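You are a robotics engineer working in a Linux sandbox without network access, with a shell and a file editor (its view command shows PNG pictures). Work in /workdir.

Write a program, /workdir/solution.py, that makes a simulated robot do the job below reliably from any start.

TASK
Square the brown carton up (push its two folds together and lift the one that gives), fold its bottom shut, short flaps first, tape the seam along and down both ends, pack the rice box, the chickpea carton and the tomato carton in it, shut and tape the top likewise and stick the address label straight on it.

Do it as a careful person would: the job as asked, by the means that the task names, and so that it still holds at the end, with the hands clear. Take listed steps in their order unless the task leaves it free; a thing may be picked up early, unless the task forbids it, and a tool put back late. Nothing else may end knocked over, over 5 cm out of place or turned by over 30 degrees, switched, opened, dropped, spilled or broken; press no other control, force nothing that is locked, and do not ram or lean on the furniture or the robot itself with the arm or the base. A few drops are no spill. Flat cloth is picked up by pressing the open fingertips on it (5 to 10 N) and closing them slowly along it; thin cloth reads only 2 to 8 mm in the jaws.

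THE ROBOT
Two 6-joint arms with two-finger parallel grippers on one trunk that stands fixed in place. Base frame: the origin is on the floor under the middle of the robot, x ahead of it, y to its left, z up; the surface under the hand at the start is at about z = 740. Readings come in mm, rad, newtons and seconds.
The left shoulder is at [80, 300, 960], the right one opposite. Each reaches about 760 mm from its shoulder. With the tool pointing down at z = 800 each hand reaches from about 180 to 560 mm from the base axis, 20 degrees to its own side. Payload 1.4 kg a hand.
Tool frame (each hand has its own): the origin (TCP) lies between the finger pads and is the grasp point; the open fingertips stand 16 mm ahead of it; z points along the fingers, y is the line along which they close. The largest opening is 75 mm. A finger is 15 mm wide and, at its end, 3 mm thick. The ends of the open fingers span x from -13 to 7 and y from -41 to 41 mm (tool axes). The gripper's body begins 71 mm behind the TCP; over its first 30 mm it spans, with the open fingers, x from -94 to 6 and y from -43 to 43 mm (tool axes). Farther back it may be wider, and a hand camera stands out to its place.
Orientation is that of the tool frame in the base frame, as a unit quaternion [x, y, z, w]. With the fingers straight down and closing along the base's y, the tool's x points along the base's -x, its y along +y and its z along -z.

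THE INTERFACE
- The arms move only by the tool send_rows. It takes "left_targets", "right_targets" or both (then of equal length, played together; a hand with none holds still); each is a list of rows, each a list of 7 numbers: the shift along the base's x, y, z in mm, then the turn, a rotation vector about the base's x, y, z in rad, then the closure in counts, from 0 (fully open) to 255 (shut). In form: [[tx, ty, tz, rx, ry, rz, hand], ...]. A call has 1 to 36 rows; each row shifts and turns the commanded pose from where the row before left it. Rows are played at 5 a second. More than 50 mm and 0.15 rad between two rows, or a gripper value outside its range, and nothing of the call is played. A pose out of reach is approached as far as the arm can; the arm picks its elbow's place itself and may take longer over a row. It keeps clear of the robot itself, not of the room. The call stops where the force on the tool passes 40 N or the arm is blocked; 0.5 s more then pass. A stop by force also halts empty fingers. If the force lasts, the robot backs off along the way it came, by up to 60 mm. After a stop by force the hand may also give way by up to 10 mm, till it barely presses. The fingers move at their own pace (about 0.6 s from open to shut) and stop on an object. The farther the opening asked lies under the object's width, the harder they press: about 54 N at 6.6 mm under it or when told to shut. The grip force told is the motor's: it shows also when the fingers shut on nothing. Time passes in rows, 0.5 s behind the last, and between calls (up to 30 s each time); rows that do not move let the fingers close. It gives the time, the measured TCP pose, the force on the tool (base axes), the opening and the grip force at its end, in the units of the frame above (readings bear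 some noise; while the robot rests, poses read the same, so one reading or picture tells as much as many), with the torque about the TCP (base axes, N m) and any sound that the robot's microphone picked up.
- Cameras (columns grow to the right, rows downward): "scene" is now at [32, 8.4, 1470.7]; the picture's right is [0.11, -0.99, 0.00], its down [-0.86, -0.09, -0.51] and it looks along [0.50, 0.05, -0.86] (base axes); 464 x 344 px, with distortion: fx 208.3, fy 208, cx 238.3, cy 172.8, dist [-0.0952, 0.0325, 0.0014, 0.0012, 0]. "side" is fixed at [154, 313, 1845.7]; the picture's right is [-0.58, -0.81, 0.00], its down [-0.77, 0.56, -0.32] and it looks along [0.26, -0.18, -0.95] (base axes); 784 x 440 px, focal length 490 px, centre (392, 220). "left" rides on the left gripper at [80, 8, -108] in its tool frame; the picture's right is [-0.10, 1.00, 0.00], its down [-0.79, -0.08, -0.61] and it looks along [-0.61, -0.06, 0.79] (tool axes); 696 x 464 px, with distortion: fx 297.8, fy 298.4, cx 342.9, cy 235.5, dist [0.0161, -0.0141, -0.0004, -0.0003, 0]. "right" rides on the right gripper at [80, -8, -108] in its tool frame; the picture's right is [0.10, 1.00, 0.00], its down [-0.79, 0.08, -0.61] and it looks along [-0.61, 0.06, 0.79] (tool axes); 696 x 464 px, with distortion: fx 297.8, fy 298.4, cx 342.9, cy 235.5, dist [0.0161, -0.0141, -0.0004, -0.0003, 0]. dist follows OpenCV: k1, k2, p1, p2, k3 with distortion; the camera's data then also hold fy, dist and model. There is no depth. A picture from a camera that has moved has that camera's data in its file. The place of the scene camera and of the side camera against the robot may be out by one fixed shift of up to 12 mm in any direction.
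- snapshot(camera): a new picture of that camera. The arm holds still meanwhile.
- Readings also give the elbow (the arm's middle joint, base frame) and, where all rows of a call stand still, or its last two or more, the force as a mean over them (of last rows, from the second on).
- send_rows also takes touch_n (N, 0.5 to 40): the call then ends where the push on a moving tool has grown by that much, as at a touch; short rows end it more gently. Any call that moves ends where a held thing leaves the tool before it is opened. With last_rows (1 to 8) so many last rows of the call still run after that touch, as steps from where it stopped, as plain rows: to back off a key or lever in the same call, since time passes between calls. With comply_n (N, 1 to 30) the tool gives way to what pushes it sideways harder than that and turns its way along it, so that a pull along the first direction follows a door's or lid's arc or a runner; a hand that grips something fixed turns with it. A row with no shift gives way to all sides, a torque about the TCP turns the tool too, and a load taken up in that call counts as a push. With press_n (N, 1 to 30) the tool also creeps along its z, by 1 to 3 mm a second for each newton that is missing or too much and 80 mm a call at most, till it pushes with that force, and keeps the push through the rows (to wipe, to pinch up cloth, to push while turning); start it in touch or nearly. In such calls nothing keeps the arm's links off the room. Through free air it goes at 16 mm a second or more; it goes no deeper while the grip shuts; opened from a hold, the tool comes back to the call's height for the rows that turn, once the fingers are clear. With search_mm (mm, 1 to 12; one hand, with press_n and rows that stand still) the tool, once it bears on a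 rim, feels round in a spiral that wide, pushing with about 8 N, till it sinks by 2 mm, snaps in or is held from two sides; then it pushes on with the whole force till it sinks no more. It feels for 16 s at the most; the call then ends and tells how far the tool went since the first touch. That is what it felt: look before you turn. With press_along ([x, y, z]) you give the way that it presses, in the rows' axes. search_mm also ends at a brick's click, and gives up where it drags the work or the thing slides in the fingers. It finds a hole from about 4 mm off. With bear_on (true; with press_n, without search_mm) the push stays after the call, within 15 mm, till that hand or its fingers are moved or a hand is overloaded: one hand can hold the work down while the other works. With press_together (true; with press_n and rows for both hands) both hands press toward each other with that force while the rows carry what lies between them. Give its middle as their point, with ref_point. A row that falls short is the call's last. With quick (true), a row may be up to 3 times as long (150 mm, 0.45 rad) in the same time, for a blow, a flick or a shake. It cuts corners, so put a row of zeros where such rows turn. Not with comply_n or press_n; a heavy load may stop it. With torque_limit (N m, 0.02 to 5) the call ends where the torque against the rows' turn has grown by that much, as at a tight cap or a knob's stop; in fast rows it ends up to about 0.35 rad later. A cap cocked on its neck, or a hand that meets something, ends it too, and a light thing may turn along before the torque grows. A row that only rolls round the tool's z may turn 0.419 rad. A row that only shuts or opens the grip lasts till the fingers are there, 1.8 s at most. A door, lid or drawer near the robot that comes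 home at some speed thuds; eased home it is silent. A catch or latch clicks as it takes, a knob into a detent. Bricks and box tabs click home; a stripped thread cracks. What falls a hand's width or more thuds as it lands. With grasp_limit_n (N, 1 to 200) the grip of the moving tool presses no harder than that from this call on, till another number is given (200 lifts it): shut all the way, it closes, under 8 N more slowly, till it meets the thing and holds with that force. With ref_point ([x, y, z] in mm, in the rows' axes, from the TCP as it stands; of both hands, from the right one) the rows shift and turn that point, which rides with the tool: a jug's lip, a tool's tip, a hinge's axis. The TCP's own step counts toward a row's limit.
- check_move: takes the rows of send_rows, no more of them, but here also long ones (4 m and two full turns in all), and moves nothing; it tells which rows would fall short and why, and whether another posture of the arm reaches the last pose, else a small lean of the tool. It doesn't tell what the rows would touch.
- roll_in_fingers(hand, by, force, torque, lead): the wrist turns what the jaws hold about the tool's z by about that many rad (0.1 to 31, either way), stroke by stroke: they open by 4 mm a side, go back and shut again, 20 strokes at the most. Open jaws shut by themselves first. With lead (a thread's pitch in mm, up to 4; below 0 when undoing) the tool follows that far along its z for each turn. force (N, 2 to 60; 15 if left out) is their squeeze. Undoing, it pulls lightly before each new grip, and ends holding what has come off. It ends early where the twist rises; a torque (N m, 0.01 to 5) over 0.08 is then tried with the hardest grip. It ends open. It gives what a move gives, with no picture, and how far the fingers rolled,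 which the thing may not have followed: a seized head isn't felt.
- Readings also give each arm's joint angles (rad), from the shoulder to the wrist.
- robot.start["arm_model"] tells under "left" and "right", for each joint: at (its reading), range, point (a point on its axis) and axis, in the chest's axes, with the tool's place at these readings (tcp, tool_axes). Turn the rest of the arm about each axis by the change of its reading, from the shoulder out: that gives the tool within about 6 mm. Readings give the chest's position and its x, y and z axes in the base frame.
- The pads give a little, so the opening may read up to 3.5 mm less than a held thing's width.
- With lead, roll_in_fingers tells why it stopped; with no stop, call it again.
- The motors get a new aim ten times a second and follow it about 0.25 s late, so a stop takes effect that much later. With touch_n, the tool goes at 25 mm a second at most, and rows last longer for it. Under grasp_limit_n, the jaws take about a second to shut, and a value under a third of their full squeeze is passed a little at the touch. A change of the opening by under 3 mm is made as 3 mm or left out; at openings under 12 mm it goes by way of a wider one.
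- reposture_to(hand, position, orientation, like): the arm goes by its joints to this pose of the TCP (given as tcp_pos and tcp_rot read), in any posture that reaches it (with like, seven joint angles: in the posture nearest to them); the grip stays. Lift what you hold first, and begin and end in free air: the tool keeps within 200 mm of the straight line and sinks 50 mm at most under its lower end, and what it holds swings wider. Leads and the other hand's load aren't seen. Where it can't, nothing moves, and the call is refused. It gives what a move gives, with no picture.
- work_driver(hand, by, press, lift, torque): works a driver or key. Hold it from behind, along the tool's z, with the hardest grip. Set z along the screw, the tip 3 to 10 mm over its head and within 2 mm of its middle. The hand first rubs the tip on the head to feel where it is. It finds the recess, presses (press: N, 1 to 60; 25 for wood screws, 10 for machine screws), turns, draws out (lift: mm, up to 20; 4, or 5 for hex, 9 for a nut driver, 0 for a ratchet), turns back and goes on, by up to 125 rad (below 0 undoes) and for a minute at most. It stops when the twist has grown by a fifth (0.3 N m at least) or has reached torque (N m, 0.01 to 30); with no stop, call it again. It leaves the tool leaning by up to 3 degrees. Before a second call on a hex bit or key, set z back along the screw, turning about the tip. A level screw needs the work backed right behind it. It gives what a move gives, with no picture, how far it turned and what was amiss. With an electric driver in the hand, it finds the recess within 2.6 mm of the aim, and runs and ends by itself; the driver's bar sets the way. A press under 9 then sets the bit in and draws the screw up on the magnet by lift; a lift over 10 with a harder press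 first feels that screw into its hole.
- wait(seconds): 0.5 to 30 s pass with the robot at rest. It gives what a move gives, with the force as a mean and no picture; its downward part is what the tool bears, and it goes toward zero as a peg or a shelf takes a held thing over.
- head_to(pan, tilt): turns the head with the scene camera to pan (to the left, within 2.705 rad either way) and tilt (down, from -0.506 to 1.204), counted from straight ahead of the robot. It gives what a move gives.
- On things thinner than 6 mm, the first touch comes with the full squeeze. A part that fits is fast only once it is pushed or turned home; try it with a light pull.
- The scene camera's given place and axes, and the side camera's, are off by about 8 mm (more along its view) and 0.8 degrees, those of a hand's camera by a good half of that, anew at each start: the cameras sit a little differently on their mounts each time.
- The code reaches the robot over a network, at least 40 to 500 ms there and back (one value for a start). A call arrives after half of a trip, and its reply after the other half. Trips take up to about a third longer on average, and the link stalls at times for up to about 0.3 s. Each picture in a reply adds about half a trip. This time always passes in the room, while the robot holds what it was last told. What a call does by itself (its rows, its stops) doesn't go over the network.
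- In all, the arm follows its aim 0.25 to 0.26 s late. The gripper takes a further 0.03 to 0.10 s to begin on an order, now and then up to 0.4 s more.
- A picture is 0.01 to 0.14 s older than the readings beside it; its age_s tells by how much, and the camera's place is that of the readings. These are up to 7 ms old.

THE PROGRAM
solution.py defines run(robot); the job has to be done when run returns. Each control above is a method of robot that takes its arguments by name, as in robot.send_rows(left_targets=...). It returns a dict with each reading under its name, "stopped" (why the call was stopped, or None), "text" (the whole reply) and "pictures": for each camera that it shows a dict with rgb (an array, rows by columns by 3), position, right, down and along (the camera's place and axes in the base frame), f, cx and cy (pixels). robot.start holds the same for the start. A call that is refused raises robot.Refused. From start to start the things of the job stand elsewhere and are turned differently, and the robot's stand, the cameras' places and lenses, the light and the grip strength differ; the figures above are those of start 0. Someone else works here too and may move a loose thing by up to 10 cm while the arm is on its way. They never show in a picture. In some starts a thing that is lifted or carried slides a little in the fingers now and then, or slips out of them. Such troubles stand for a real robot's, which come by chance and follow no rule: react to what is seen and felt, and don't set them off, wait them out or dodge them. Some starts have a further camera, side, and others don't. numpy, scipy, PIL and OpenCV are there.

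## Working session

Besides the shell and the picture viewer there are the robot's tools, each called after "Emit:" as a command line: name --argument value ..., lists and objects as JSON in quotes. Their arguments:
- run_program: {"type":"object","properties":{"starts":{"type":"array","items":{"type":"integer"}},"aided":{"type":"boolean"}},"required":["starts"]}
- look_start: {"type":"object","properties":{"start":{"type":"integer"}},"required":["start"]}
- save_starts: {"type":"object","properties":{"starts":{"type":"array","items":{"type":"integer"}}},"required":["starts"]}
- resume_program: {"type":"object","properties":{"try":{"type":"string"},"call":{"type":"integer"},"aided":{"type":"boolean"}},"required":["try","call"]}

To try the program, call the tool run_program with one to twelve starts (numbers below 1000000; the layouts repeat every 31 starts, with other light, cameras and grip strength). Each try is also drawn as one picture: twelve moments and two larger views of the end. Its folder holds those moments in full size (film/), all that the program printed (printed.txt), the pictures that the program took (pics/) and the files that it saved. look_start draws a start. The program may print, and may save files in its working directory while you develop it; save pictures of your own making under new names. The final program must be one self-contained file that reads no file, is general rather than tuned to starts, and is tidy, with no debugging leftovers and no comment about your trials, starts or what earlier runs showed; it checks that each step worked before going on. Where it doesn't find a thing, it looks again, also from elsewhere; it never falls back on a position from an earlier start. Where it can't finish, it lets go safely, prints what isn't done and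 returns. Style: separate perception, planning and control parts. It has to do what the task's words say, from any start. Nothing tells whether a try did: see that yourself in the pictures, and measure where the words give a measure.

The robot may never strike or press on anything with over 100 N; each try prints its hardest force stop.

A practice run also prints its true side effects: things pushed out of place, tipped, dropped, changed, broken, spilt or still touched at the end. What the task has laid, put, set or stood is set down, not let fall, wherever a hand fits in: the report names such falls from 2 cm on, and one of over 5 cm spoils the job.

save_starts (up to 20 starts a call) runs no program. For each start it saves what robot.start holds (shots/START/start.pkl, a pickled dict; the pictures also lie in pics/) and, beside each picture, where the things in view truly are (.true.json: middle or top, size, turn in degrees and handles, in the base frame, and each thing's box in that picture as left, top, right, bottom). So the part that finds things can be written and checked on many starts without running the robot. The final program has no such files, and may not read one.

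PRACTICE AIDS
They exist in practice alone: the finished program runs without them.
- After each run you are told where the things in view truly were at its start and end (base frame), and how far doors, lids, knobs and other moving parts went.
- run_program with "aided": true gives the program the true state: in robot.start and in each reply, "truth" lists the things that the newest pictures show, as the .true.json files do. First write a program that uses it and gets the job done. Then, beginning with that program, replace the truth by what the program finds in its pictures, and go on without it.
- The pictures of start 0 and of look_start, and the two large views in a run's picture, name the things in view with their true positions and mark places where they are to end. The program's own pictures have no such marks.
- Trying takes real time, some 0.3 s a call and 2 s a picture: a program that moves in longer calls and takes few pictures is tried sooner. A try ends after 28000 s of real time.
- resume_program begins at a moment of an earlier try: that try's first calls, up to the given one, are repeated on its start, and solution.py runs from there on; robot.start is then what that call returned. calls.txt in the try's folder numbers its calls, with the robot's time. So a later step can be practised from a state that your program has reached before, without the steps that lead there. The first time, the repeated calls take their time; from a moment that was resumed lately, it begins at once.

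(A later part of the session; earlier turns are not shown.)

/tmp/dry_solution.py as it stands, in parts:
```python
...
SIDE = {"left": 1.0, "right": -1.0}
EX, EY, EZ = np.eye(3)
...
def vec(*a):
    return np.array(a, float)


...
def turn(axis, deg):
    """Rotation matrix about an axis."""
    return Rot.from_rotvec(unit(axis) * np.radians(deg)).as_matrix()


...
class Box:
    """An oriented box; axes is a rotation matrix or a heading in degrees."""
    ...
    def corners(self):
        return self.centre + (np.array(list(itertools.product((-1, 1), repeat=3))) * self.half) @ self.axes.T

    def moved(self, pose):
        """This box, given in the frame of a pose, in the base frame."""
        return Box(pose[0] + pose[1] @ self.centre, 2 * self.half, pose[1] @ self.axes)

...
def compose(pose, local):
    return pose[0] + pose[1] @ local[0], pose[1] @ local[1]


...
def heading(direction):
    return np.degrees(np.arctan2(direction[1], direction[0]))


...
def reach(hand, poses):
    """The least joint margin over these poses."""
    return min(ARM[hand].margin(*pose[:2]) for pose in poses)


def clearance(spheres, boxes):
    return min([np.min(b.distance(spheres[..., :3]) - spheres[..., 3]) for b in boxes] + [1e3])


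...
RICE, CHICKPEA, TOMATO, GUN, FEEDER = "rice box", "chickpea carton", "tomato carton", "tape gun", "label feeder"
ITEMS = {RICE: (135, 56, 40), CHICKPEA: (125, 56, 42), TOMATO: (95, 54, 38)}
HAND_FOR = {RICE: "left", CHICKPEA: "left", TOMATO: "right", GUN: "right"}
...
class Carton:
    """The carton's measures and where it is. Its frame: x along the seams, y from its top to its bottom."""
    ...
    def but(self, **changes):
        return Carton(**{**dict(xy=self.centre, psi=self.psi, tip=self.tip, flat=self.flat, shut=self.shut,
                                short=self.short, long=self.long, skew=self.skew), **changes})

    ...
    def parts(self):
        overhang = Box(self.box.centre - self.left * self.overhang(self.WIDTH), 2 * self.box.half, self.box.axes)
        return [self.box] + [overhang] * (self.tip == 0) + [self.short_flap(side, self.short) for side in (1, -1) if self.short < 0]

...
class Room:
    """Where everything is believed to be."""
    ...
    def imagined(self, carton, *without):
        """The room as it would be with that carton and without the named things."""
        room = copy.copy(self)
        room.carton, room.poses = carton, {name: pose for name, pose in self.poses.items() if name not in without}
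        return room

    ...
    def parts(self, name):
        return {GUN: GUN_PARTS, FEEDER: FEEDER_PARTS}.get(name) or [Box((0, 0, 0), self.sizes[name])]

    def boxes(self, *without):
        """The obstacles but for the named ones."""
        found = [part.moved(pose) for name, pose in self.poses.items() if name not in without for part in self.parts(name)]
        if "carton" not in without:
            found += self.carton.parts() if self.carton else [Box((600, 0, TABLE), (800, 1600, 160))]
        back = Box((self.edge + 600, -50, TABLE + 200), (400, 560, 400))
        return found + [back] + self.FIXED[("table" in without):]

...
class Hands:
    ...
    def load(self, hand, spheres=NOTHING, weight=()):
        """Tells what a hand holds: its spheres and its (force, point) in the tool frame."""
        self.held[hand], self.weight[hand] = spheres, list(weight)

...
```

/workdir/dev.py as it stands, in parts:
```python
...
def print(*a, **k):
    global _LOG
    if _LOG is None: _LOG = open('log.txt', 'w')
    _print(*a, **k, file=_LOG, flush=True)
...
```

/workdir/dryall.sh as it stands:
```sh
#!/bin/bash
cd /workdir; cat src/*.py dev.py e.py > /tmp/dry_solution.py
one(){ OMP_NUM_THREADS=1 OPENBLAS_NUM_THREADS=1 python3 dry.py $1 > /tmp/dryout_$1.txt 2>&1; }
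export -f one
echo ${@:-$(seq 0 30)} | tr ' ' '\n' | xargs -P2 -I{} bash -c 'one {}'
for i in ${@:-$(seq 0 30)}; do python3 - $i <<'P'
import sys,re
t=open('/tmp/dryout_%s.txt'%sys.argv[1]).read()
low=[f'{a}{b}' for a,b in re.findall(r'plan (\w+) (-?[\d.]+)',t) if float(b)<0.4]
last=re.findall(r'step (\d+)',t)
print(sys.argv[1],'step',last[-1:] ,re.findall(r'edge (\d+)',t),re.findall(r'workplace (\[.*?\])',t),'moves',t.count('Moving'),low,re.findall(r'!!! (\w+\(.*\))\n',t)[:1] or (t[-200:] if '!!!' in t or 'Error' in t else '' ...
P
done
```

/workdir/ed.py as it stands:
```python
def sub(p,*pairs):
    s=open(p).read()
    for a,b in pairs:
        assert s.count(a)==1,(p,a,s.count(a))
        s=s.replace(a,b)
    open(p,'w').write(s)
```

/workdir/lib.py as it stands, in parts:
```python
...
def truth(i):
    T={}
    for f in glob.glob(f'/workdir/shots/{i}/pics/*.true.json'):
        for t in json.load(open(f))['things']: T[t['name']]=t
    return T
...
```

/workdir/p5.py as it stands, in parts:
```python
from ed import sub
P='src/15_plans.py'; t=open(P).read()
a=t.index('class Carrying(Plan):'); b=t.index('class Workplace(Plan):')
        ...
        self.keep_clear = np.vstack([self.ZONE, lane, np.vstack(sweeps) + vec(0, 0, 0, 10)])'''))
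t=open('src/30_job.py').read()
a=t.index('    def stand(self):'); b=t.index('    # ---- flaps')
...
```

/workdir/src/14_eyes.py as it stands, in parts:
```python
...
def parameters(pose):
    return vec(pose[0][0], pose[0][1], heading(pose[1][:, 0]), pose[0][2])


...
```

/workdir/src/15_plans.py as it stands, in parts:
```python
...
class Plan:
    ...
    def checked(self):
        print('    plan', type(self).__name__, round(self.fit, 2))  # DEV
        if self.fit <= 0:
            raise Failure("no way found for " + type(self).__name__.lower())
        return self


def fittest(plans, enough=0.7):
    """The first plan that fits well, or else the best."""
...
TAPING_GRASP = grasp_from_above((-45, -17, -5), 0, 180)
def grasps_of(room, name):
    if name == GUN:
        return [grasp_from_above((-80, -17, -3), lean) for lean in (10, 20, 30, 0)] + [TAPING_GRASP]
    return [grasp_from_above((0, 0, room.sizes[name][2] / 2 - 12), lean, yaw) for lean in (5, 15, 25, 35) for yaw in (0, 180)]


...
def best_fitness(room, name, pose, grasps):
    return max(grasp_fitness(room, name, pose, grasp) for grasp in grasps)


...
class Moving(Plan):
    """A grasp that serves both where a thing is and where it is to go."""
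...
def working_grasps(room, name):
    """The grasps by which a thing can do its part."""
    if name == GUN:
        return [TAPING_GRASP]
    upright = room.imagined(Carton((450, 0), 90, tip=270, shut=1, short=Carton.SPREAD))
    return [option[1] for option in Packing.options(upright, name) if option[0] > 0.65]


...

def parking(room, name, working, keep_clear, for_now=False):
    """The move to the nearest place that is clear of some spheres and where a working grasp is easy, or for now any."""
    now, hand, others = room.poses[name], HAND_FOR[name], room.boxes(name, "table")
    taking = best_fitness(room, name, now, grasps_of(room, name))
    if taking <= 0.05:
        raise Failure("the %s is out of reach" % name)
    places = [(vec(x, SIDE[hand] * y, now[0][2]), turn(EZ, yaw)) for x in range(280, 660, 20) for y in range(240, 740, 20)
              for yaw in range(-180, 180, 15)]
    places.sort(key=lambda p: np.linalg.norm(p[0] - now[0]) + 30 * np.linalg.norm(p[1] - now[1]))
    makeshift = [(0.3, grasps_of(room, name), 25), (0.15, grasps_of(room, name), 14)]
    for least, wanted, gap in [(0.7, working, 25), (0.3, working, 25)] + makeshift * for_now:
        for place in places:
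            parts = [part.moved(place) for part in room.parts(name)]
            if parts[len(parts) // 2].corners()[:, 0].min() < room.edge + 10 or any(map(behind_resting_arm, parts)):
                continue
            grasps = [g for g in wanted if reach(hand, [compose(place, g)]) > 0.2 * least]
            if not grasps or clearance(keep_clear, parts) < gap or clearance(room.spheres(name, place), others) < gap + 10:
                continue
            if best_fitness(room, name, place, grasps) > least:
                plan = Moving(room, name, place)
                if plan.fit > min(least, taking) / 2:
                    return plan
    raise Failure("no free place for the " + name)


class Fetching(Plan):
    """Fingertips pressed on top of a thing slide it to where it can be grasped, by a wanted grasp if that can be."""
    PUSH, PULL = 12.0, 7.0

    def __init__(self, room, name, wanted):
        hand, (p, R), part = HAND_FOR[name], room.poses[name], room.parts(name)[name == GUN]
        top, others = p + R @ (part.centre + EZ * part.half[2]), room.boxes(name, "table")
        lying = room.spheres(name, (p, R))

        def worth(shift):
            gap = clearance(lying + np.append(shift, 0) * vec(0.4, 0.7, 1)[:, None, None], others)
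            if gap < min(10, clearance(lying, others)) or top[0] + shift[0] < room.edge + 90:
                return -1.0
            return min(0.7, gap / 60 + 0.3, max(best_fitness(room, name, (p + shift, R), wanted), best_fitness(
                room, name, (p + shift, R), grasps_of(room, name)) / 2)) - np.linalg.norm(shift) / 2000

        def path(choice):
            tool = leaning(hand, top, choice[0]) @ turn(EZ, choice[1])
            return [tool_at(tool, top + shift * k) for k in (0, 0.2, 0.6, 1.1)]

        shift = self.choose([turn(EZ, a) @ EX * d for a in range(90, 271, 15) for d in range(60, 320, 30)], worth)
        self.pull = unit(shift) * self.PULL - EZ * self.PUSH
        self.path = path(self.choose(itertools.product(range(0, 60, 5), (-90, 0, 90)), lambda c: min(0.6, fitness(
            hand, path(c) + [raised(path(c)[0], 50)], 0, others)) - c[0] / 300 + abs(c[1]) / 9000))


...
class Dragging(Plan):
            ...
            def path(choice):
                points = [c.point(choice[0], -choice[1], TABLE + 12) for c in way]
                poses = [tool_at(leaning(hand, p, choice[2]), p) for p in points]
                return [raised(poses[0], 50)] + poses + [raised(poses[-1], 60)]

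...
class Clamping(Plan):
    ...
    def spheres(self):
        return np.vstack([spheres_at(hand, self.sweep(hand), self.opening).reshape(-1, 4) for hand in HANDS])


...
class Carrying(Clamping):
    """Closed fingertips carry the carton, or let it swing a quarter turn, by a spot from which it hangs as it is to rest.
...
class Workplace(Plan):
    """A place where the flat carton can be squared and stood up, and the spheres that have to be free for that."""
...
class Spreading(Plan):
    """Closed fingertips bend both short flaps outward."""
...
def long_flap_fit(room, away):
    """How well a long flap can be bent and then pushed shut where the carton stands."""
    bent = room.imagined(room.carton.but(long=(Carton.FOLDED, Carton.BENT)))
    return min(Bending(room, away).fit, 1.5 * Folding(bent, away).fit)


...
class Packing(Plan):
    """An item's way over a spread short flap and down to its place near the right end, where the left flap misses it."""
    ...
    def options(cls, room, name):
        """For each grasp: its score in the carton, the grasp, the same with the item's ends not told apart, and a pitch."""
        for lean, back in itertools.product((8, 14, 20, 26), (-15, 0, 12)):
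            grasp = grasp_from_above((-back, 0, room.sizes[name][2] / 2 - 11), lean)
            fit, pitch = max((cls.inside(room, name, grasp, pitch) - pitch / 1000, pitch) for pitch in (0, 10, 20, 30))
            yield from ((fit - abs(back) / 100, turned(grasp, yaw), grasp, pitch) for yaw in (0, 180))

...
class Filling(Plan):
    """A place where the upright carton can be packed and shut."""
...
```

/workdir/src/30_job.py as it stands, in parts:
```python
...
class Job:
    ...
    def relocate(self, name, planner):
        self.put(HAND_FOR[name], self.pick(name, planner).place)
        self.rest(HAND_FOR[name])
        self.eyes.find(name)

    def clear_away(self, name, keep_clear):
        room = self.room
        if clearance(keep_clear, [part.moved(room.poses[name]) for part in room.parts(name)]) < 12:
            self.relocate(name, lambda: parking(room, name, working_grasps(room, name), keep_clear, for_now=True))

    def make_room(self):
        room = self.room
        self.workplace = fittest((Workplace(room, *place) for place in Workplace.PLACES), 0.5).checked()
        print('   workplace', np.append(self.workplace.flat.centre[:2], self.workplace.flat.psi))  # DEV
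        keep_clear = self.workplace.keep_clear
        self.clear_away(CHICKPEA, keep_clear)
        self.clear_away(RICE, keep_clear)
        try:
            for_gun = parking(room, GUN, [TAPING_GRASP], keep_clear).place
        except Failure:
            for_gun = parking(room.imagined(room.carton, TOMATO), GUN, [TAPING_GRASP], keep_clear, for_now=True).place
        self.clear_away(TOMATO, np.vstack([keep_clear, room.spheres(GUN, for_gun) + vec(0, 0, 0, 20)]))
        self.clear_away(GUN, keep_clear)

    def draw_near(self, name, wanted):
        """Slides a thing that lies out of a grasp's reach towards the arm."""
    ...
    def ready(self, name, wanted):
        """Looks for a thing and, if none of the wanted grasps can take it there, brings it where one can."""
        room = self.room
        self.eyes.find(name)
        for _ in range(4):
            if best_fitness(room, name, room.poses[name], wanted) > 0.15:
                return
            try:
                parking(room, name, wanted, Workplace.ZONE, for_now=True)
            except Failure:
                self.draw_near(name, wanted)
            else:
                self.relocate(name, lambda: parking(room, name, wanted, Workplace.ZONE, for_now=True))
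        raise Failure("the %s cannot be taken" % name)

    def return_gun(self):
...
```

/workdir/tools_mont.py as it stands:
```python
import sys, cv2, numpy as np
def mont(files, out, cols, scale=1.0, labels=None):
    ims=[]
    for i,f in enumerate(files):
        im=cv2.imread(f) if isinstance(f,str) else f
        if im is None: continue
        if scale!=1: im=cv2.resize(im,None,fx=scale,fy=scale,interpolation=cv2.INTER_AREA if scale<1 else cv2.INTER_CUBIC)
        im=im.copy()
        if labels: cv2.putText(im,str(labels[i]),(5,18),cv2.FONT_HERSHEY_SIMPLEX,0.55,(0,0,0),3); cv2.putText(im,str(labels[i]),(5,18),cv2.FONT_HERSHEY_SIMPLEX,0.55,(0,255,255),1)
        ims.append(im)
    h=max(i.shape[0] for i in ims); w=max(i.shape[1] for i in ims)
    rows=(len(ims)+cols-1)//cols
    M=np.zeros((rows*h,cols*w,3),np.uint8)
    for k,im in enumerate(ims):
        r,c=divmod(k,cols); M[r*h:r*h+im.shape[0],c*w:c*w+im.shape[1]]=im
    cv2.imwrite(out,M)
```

```bash
cd /workdir && while pgrep -f dryall >/dev/null; do sleep 5; done; cut -c1-230 /tmp/dry1.txt
```

```text
0 step ['16'] ['235'] ['[380. -25.  90.]'] moves 4 []  []
1 step ['16'] ['228'] ['[380. -25.  90.]'] moves 3 []  []
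2 step ['16'] ['284'] ['[472. -25.  90.]'] moves 3 []  []
3 step ['16'] ['332'] ['[472. -25.  90.]'] moves 4 []  []
4 step ['16'] ['288'] ['[420. -25.  90.]'] moves 4 []  []
5 step ['16'] ['276'] ['[472. -25.  90.]'] moves 4 []  []
6 step ['16'] ['320'] ['[472. -25.  90.]'] moves 4 []  []
7 step ['16'] ['280'] ['[420. -25.  90.]'] moves 4 []  []
8 step ['16'] ['324'] ['[472. -25.  90.]'] moves 4 []  []
9 step ['16'] ['300'] ['[472. -25.  90.]'] moves 3 ['Taking0.38', 'Taking0.38']  []
10 step ['16'] ['228'] ['[380. -25.  90.]'] moves 5 []  []
11 step ['16'] ['268'] ['[472. -25.  90.]'] moves 3 []  []
12 step ['16'] ['296'] ['[440. -25.  90.]'] moves 4 []  []
13 step ['1'] ['378'] ['[472. -25.  90.]'] moves 2 [] ["Failure('no free place for the tomato carton')"] []
14 step ['16'] ['276'] ['[380. -25.  90.]'] moves 4 []  []
15 step ['16'] ['284'] ['[472. -25.  90.]'] moves 4 []  []
16 step ['16'] ['228'] ['[420. -25.  90.]'] moves 3 ['Taking0.37']  []
17 step ['16'] ['270'] ['[472. -25.  90.]'] moves 4 ['Taking0.38', 'Taking0.38']  []
18 step ['16'] ['288'] ['[382.2   0.1  95. ]'] moves 7 ['Moving0.39', 'Carrying0.11', 'Carrying0.11']  ["252 {'left feeder': (2, 1)}", "253 {'left feeder': (2, 5)}", "341 {'left feeder': (2, 20)}", "343 {'left feeder': (2, 0)}"]
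19 step ['16'] ['272'] ['[420. -25.  90.]'] moves 4 ['Taking0.38', 'Taking0.38']  []
20 step ['16'] ['268'] ['[472. -25.  90.]'] moves 3 []  []
21 step ['16'] ['268'] ['[472. -25.  90.]'] moves 4 ['Moving0.06']  []
22 step ['16'] ['336'] ['[472. -25.  90.]'] moves 6 ['Moving0.33']  []
23 step ['16'] ['304'] ['[472. -25.  90.]'] moves 4 ['Taking0.38', 'Taking0.38']  []
24 step ['16'] ['270'] ['[472. -25.  90.]'] moves 4 []  []
25 step ['16'] ['240'] ['[382.2   0.1  95. ]'] moves 4 ['Bending0.35']  []
26 step ['16'] ['232'] ['[400. -25.  90.]'] moves 3 []  []
27 step ['16'] ['276'] ['[420. -25.  90.]'] moves 5 []  []
28 step ['16'] ['328'] ['[472. -25.  90.]'] moves 4 ['Taking0.38', 'Taking0.38']  []
29 step ['16'] ['328'] ['[472. -25.  90.]'] moves 4 []  []
30 step ['16'] ['284'] ['[472. -25.  90.]'] moves 4 []  []
```

```bash
cd /workdir && cat /tmp/dryout_13.txt | cut -c1-160 | tail -25; cat > /tmp/a5.py <<'E'
exec(open('/workdir/lib.py').read())
T=truth(13); room=Room()
for n in ITEMS: room.poses[n]=(np.array(T[n]['centre']),turn(EZ,T[n]['yaw']))
room.poses[GUN]=(np.array([584,-359,769.]),turn(EZ,-11)); l=T['address label']; room.poses[FEEDER]=(np.array(l['centre']),turn(EZ,l['yaw']))
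room.carton=Carton((517,27),90,flat=True); room.edge=378
w=fittest((Workplace(room,*p) for p in Workplace.PLACES),0.5); kc=w.keep_clear
for n in (TOMATO,GUN): print(n,clearance(kc,[p.moved(room.poses[n]) for p in room.parts(n)]), best_fitness(room,n,room.poses[n],grasps_of(room,n)), best_fitness(room,n,room.poses[n],working_grasps(room,n)))
for r,fn in ((room,False),(room.imagined(room.carton,TOMATO),False),(room.imagined(room.carton,TOMATO),True),(room,True)):
    try: p=parking(r,GUN,[TAPING_GRASP],kc,for_now=fn); print(parameters(p.place),p.fit)
    except Failure as f: print(f)
try: p=parking(room.imagined(room.carton,GUN),TOMATO,working_grasps(room,TOMATO),kc,for_now=True); print(parameters(p.place))
except Failure as f: print(f)
print('free map'); 
for x in range(660,380,-20): print(x,''.join('#' if clearance(kc,[Box((x,y,760),(10,10,40))])<14 else '.' if best_fitness(room.imagined(room.carton,GUN),TOMATO,(vec(x,y,759),turn(EZ,heading(vec(x-60,y+300,0)))),grasps_of(room,TOMATO))>0.15 else 'o' for y in range(-200,-800,-20)))
E
python3 /tmp/a5.py
```

```text
=== MARK 0 step 0 find the things t 0
   edge 378.0
=== MARK 2 step 1 make room t 6
    plan Workplace 0.46
   workplace [472. -25.  90.]
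    plan Moving 0.52
   rests -14.888655509035289
    plan Moving 0.88
   rests -11.963146290346117
!!! Failure('no free place for the tomato carton')
!!! er).place)
  File "solution.py", line 1859, in pick
    plan, tool = self.reach_for(name, planner)
  File "solution.py", line 1843, in reach_for
    plan = planner().checked()
  File "solution.py", line 1905, in <lambda>
    self.relocate(name, lambda: parking(room, name, working_grasps(room, name), keep_clear, for_now=True))
  File "solution.py", line 1076, in parking
    raise Failure("no free place for the " + name)
sol.Failure: no free place for the tomato carton
calls 24 t 47.800000000000004
tomato carton 40.91522917095304 1.0 0.2979455447657301
tape gun -38.8738695896087 1.0 -5.12621705283502
no free place for the tape gun
[ 460. -620.   30.  769.] 1.0
[ 460. -620.   30.  769.] 1.0
[ 580. -680.  -15.  769.] 0.542174326636361
[ 520. -540.  120.  759.]
free map
660 ####..........oooooooooooooooo
640 ########.........ooooooooooooo
620 #########..........ooooooooooo
600 #########............ooooooooo
580 #############..........ooooooo
560 ##############..........oooooo
540 ##############...........ooooo
520 ##############.............ooo
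500 ##############..............oo
480 ##############...............o
460 #############................o
440 #############.................
420 ########......................
400 #########.....................
```

```bash
cd /workdir && python3 - <<'E'
from ed import sub
s=open('src/15_plans.py').read()
a=s.index('def parking('); b=s.index('class Fetching')
s=s[:a]+'''class Parking(Plan):
    """The move to the nearest place that is clear of some spheres and where a working grasp is easy, or for now any."""

    def __init__(self, room, name, working, keep_clear, for_now=False):
        taking = best_fitness(room, name, room.poses[name], grasps_of(room, name))
        wishes = [(0.7, working, 25), (0.3, working, 25)]
        wishes += [(0.3, grasps_of(room, name), 25), (0.15, grasps_of(room, name), 14)] * for_now
        self.fit = 0.0
        for least, wanted, gap in wishes * (taking > 0.05):
            for place in self.places(room, name, least, wanted, keep_clear, gap):
                move = Moving(room, name, place)
                if move.fit > min(least, taking) / 2:
                    self.place, self.grasp, self.fit = place, move.grasp, move.fit
                    return

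    @staticmethod
    def places(room, name, least, wanted, keep_clear, gap):
        now, hand, others = room.poses[name], HAND_FOR[name], room.boxes(name, "table")
        places = [(vec(x, SIDE[hand] * y, now[0][2]), turn(EZ, yaw))
                  for x in range(280, 660, 20) for y in range(240, 740, 20) for yaw in range(-180, 180, 15)]
        for place in sorted(places, key=lambda p: np.linalg.norm(p[0] - now[0]) + 30 * np.linalg.norm(p[1] - now[1])):
            parts = [part.moved(place) for part in room.parts(name)]
            if parts[len(parts) // 2].corners()[:, 0].min() < room.edge + 10 or any(map(behind_resting_arm, parts)):
                continue
            grasps = [g for g in wanted if reach(hand, [compose(place, g)]) > 0.2 * least]
            if grasps and clearance(keep_clear, parts) >= gap and clearance(room.spheres(name, place), others) >= gap + 10 \\
                    and best_fitness(room, name, place, grasps) > least:
                yield place


'''+s[b:]
s=s.replace("wishes * (taking > 0.05)","wishes if taking > 0.05 else ()")
open('src/15_plans.py','w').write(s)
sub('src/30_job.py',
("lambda: parking(room, name, working_grasps","lambda: Parking(room, name, working_grasps"),
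("""        try:
            for_gun = parking(room, GUN, [TAPING_GRASP], keep_clear).place
        except Failure:
            for_gun = parking(room.imagined(room.carton, TOMATO), GUN, [TAPING_GRASP], keep_clear, for_now=True).place
        self.clear_away(TOMATO, np.vstack([keep_clear, room.spheres(GUN, for_gun) + vec(0, 0, 0, 20)]))
        self.clear_away(GUN, keep_clear)
""","""        for_gun = Parking(room, GUN, [TAPING_GRASP], keep_clear)
        if for_gun.fit <= 0:
            for_gun = Parking(room.imagined(room.carton, TOMATO), GUN, [TAPING_GRASP], keep_clear, for_now=True).checked()
        with_gun = np.vstack([keep_clear, room.spheres(GUN, for_gun.place) + vec(0, 0, 0, 20)])
        if Parking(room, TOMATO, [], with_gun, for_now=True).fit <= 0:
            self.clear_away(GUN, keep_clear)
        self.clear_away(TOMATO, with_gun)
        self.clear_away(GUN, keep_clear)
"""),
("""            try:
                parking(room, name, wanted, Workplace.ZONE, for_now=True)
            except Failure:
                self.draw_near(name, wanted)
            else:
                self.relocate(name, lambda: parking(room, name, wanted, Workplace.ZONE, for_now=True))
""","""            if Parking(room, name, wanted, Workplace.ZONE, for_now=True).fit > 0:
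                self.relocate(name, lambda: Parking(room, name, wanted, Workplace.ZONE, for_now=True))
            else:
                self.draw_near(name, wanted)
"""))
E
./dryall.sh 13 21 | cut -c1-250; grep -E "MARK|plan|feeder" /tmp/dryout_18.txt | cut -c1-90 | tr '\n' ';' | sed 's/=== MARK//g; s/ \+/ /g'; echo;  grep -E "MARK|plan" /tmp/dryout_13.txt | cut -c1-90 | tr '\n' ';' | sed 's/=== MARK//g; s/ \+/ /g'
```

```text
13 step ['16'] ['378'] ['[472. -25.  90.]'] moves 1 ['Parking0.39', 'Parking0.39']  []
21 step ['16'] ['268'] ['[472. -25.  90.]'] moves 1 ['Parking0.06']  []
 0 step 0 find the things t 0; 2 step 1 make room t 6; plan Workplace 0.53; plan Moving 0.65; plan Moving 0.39; plan Moving 1.0; plan Moving 1.0; 46 step 2 square the carton t 79; plan Dragging 0.97; plan Dragging 0.97; plan Squaring 1.0; 82 step 3 stand it bottom up t 147; plan Standing 0.46; 94 step 4 fold the short bottom flaps t 169; plan Creasing 1.0; 104 step 5 fold the long bottom flaps t 201; plan Carrying 1.0; plan Bending 1.0; plan Folding 0.99; plan Bending 1.0; plan HeldFolding 0.73; 148 step 6 tape the bottom t 328; plan Moving 1.0; plan Taking 1.0; plan Taping 0.66; 213 step 7 turn the carton over t 473; plan Turning 0.65; plan Carrying 1.0; plan Carrying 0.98; plan Carrying 0.65; 245 step 8 spread the short top flaps t 527; plan Carrying 0.11; plan Spreading 1.0; 261 step 9 pack the rice box t 573; plan Packing 0.69; 274 step 10 pack the chickpea carton t 603; plan Packing 0.5; 287 step 11 pack the tomato carton t 632; plan Moving 1.0; plan Packing 0.71; 311 step 12 shut the top t 675; plan Creasing 0.47; plan Folding 0.86; plan Bending 0.47; plan Folding 0.85; 340 step 13 tape the top t 762; plan Carrying 0.11; plan Taking 1.0; plan Taping 0.84; 403 step 14 stick the label on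 t 908; plan Labelling 0.86; 443 step 15 gun back t 966; plan Moving 1.0; 454 step 16 end t 986;252 {'left feeder': (2, 1)};253 {'left feeder': (2, 5)};341 {'left feeder': (2, 20)};343 {'left feeder': (2, 0)};
 0 step 0 find the things t 0; 2 step 1 make room t 6; plan Workplace 0.46; plan Parking 0.52; plan Parking 0.88; plan Parking 1.0; plan Parking 0.54; plan Parking 0.39; 46 step 2 square the carton t 86; plan Dragging 0.97; plan Squaring 1.0; 74 step 3 stand it bottom up t 144; plan Standing 0.5; 86 step 4 fold the short bottom flaps t 167; plan Creasing 1.0; 96 step 5 fold the long bottom flaps t 196; plan Carrying 1.0; plan Bending 1.0; plan Folding 0.99; plan Bending 1.0; plan HeldFolding 0.73; 139 step 6 tape the bottom t 323; plan Parking 1.0; plan Taking 0.99; plan Taping 0.66; 203 step 7 turn the carton over t 469; plan Turning 0.85; plan Carrying 1.0; plan Carrying 0.96; plan Carrying 0.98; 235 step 8 spread the short top flaps t 521; plan Carrying 1.0; plan Spreading 1.0; 251 step 9 pack the rice box t 566; plan Packing 0.92; 265 step 10 pack the chickpea carton t 598; plan Packing 0.88; 278 step 11 pack the tomato carton t 626; plan Parking 0.39; plan Packing 0.85; 302 step 12 shut the top t 673; plan Creasing 1.0; plan Folding 0.86; plan Bending 0.91; plan Folding 0.89; 331 step 13 tape the top t 758; plan Carrying 1.0; plan Taking 0.99; plan Taping 0.84; 394 step 14 stick the label on t 909; plan Labelling 0.96; 436 step 15 gun back t 974; plan Moving 1.0; 447 step 16 end t 995;
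```

```bash
cd /workdir && sed -n '/^class Packing/,/^def turned/p' src/15_plans.py; cat > /tmp/a6.py <<'E'
exec(open('/workdir/lib.py').read())
import pickle,glob
for lay in (18,):
  f=sorted(glob.glob('/tmp/dry%d/state*.pkl'%lay),key=os.path.getmtime)
  for g in f[-17:]:
    st=pickle.load(open(g,'rb'))
    if st['k']==8: break
  room=Room(); vars(room).update(st['room']); c=dict(st['room']['carton']); room.carton=Carton(c.pop('centre'),**c)
  print(room.carton.centre,{k:parameters(v) for k,v in room.poses.items()})
  for xy,psi in [(room.carton.centre[:2],90)]+Filling.PLACES+[((450,-40),90),((450,-60),90),((440,-70),92),((440,-90),95)]:
    c=room.carton.but(xy=xy,psi=psi); print(xy,psi,round(Filling(room.imagined(c)).fit,2),round(Carrying(room,c).fit,2))
E
python3 /tmp/a6.py
```

```text
class Packing(Plan):
    """An item's way over a spread short flap and down to its place near the right end, where the left flap misses it."""
    PLACES = {RICE: (1, 0), CHICKPEA: (-1, 0), TOMATO: (0, 42)}  # the side of the carton, and the height of what lies below
    ALONG, ACROSS, TILT = -33.0, 42.0, 13.0

    def __init__(self, room, name):
        _, self.grasp, *self.choice = self.choose(
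            self.options(room, name), lambda o: min(o[0], grasp_fitness(room, name, room.poses[name], o[1])))

    @classmethod
    def options(cls, room, name):
        """For each grasp: its score in the carton, the grasp, the same with the item's ends not told apart, and a pitch."""
        for lean, back in itertools.product((8, 14, 20, 26), (-15, 0, 12)):
            grasp = grasp_from_above((-back, 0, room.sizes[name][2] / 2 - 11), lean)
            fit, pitch = max((cls.inside(room, name, grasp, pitch) - pitch / 1000, pitch) for pitch in (0, 10, 20, 30))
            yield from ((fit - abs(back) / 100, turned(grasp, yaw), grasp, pitch) for yaw in (0, 180))

    @classmethod
    def way(cls, room, name, grasp, pitch):
        """The tool's poses; near a wall the item tilts so that the hand stays clear."""
        c, side, (away, floor) = room.carton, SIDE[HAND_FOR[name]], cls.PLACES[name]
        poses, over = [], 188 - floor
        for along, across, height, nose in ((side * 190, 0, over, pitch), (side * 50, 0, over - 15, pitch),
                                            (cls.ALONG, 0.5, 70, pitch / 2), (cls.ALONG, 1, 45, 0), (cls.ALONG, 1, 0, 0)):
            R = turn(c.left, -cls.TILT * across * away) @ turn(EZ, heading(-side * c.left)) @ turn(EY, -nose)
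            low = np.min(room.parts(name)[0].corners() @ R[2])
            poses.append(compose((c.point(along, across * away * cls.ACROSS, TABLE + 2 * c.BOARD + floor + height - low), R), grasp))
        return poses

    @classmethod
    def inside(cls, room, name, grasp, pitch):
        hand, way = HAND_FOR[name], cls.way(room, name, grasp, pitch)
        spheres, shell = spheres_at(hand, way, 56), room.carton.shell()
        gaps = clearance(spheres[:3], shell), clearance(spheres[3:], shell[1:3] + shell[4:])
        return min(1.0, reach(hand, way) / 0.25, min(gaps) / 15)


class Filling(Plan):
    """A place where the upright carton can be packed and shut."""
    PLACES = [((x, 0), 90) for x in (420, 435, 450, 470)]

    def __init__(self, room):
        c = self.carton = room.carton
        spread = room.imagined(c.but(short=c.SPREAD))
        self.fit = min(Spreading(room).fit, long_flap_fit(room, 1),
                       *[max(option[0] for option in Packing.options(spread, name)) - 0.1 for name in ITEMS])


def turned(pose, yaw):
[440.  -30.  792.2] {'label feeder': array([504., 272., -89., 815.]), 'chickpea carton': array([540., 420.,  15., 761.]), 'rice box': array([360., 440.,  60., 760.]), 'tomato carton': array([ 440., -720.,  150.,  759.]), 'tape gun': array([ 540., -480.,   45.,  769.])}
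[440. -30.] 90 0.17 0.99
(420, 0) 90 -0.06 0.98
(435, 0) 90 0.18 0.73
(450, 0) 90 0.22 0.26
(470, 0) 90 0.4 0.11
(450, -40) 90 0.18 0.99
(450, -60) 90 0.1 0.99
(440, -70) 92 0.12 0.99
(440, -90) 95 -0.24 0.99
```

```bash
cd /workdir && cat >> /tmp/a6.py <<'E'
  for xy,psi in [((x,y),p) for x in (450,470,490) for y in (0,-20,-40) for p in (90,96)]:
    c=room.carton.but(xy=xy,psi=psi); r=room.imagined(c); sp=r.imagined(c.but(short=c.SPREAD))
    print(xy,psi,'spread %.2f long %.2f'%(Spreading(r).fit,long_flap_fit(r,1)),[round(float(max(o[0] for o in Packing.options(sp,n))-0.1),2) for n in ITEMS],'carry',round(Carrying(room,c).fit,2))
E
python3 /tmp/a6.py | tail -18
```

```text
(450, 0) 90 spread 1.00 long 0.22 [0.82, 0.78, 0.75] carry 0.26
(450, 0) 96 spread 1.00 long -0.30 [0.85, 0.87, 0.32] carry 0.97
(450, -20) 90 spread 1.00 long 0.18 [0.84, 0.45, 0.71] carry 0.61
(450, -20) 96 spread 1.00 long 0.11 [0.84, 0.45, 0.38] carry 0.99
(450, -40) 90 spread 1.00 long 0.18 [0.74, 0.4, 0.69] carry 0.99
(450, -40) 96 spread 1.00 long 0.13 [0.72, 0.4, 0.37] carry 0.99
(470, 0) 90 spread 1.00 long 0.47 [0.59, 0.4, 0.61] carry 0.11
(470, 0) 96 spread 1.00 long 0.07 [0.84, 0.44, 0.02] carry 0.44
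(470, -20) 90 spread 1.00 long 0.51 [0.65, 0.39, 0.51] carry 0.38
(470, -20) 96 spread 1.00 long 0.11 [0.63, 0.4, 0.05] carry 0.79
(470, -40) 90 spread 1.00 long 0.52 [0.37, -0.05, 0.47] carry 0.69
(470, -40) 96 spread 1.00 long 0.17 [0.38, 0.1, 0.1] carry 0.99
(490, 0) 90 spread 1.00 long 0.02 [0.37, 0.15, 0.35] carry 0.11
(490, 0) 96 spread 1.00 long 0.29 [0.47, 0.31, -0.39] carry 0.12
(490, -20) 90 spread 1.00 long 0.40 [0.37, -0.26, 0.25] carry 0.16
(490, -20) 96 spread 1.00 long 0.29 [0.37, -0.1, -0.27] carry 0.52
(490, -40) 90 spread 1.00 long 0.56 [0.16, -0.55, 0.18] carry 0.55
(490, -40) 96 spread 1.00 long 0.32 [0.22, -0.49, -0.29] carry 0.87
```

```bash
cd /workdir && python3 - <<'E'
from ed import sub
sub('src/15_plans.py',("PLACES = [((x, 0), 90) for x in (420, 435, 450, 470)]","PLACES = [(xy, 90) for xy in ((420, 0), (435, 0), (450, 0), (470, -20))]"))
E
./dryall.sh 18 2 | cut -c1-250; ./mk.sh
```

```text
18 step ['16'] ['288'] ['[382.2   0.1  95. ]'] moves 1 ['Parking0.39', 'Carrying0.38', 'Carrying0.38']  []
2 step ['16'] ['284'] ['[472. -25.  90.]'] moves 1 []  []
```

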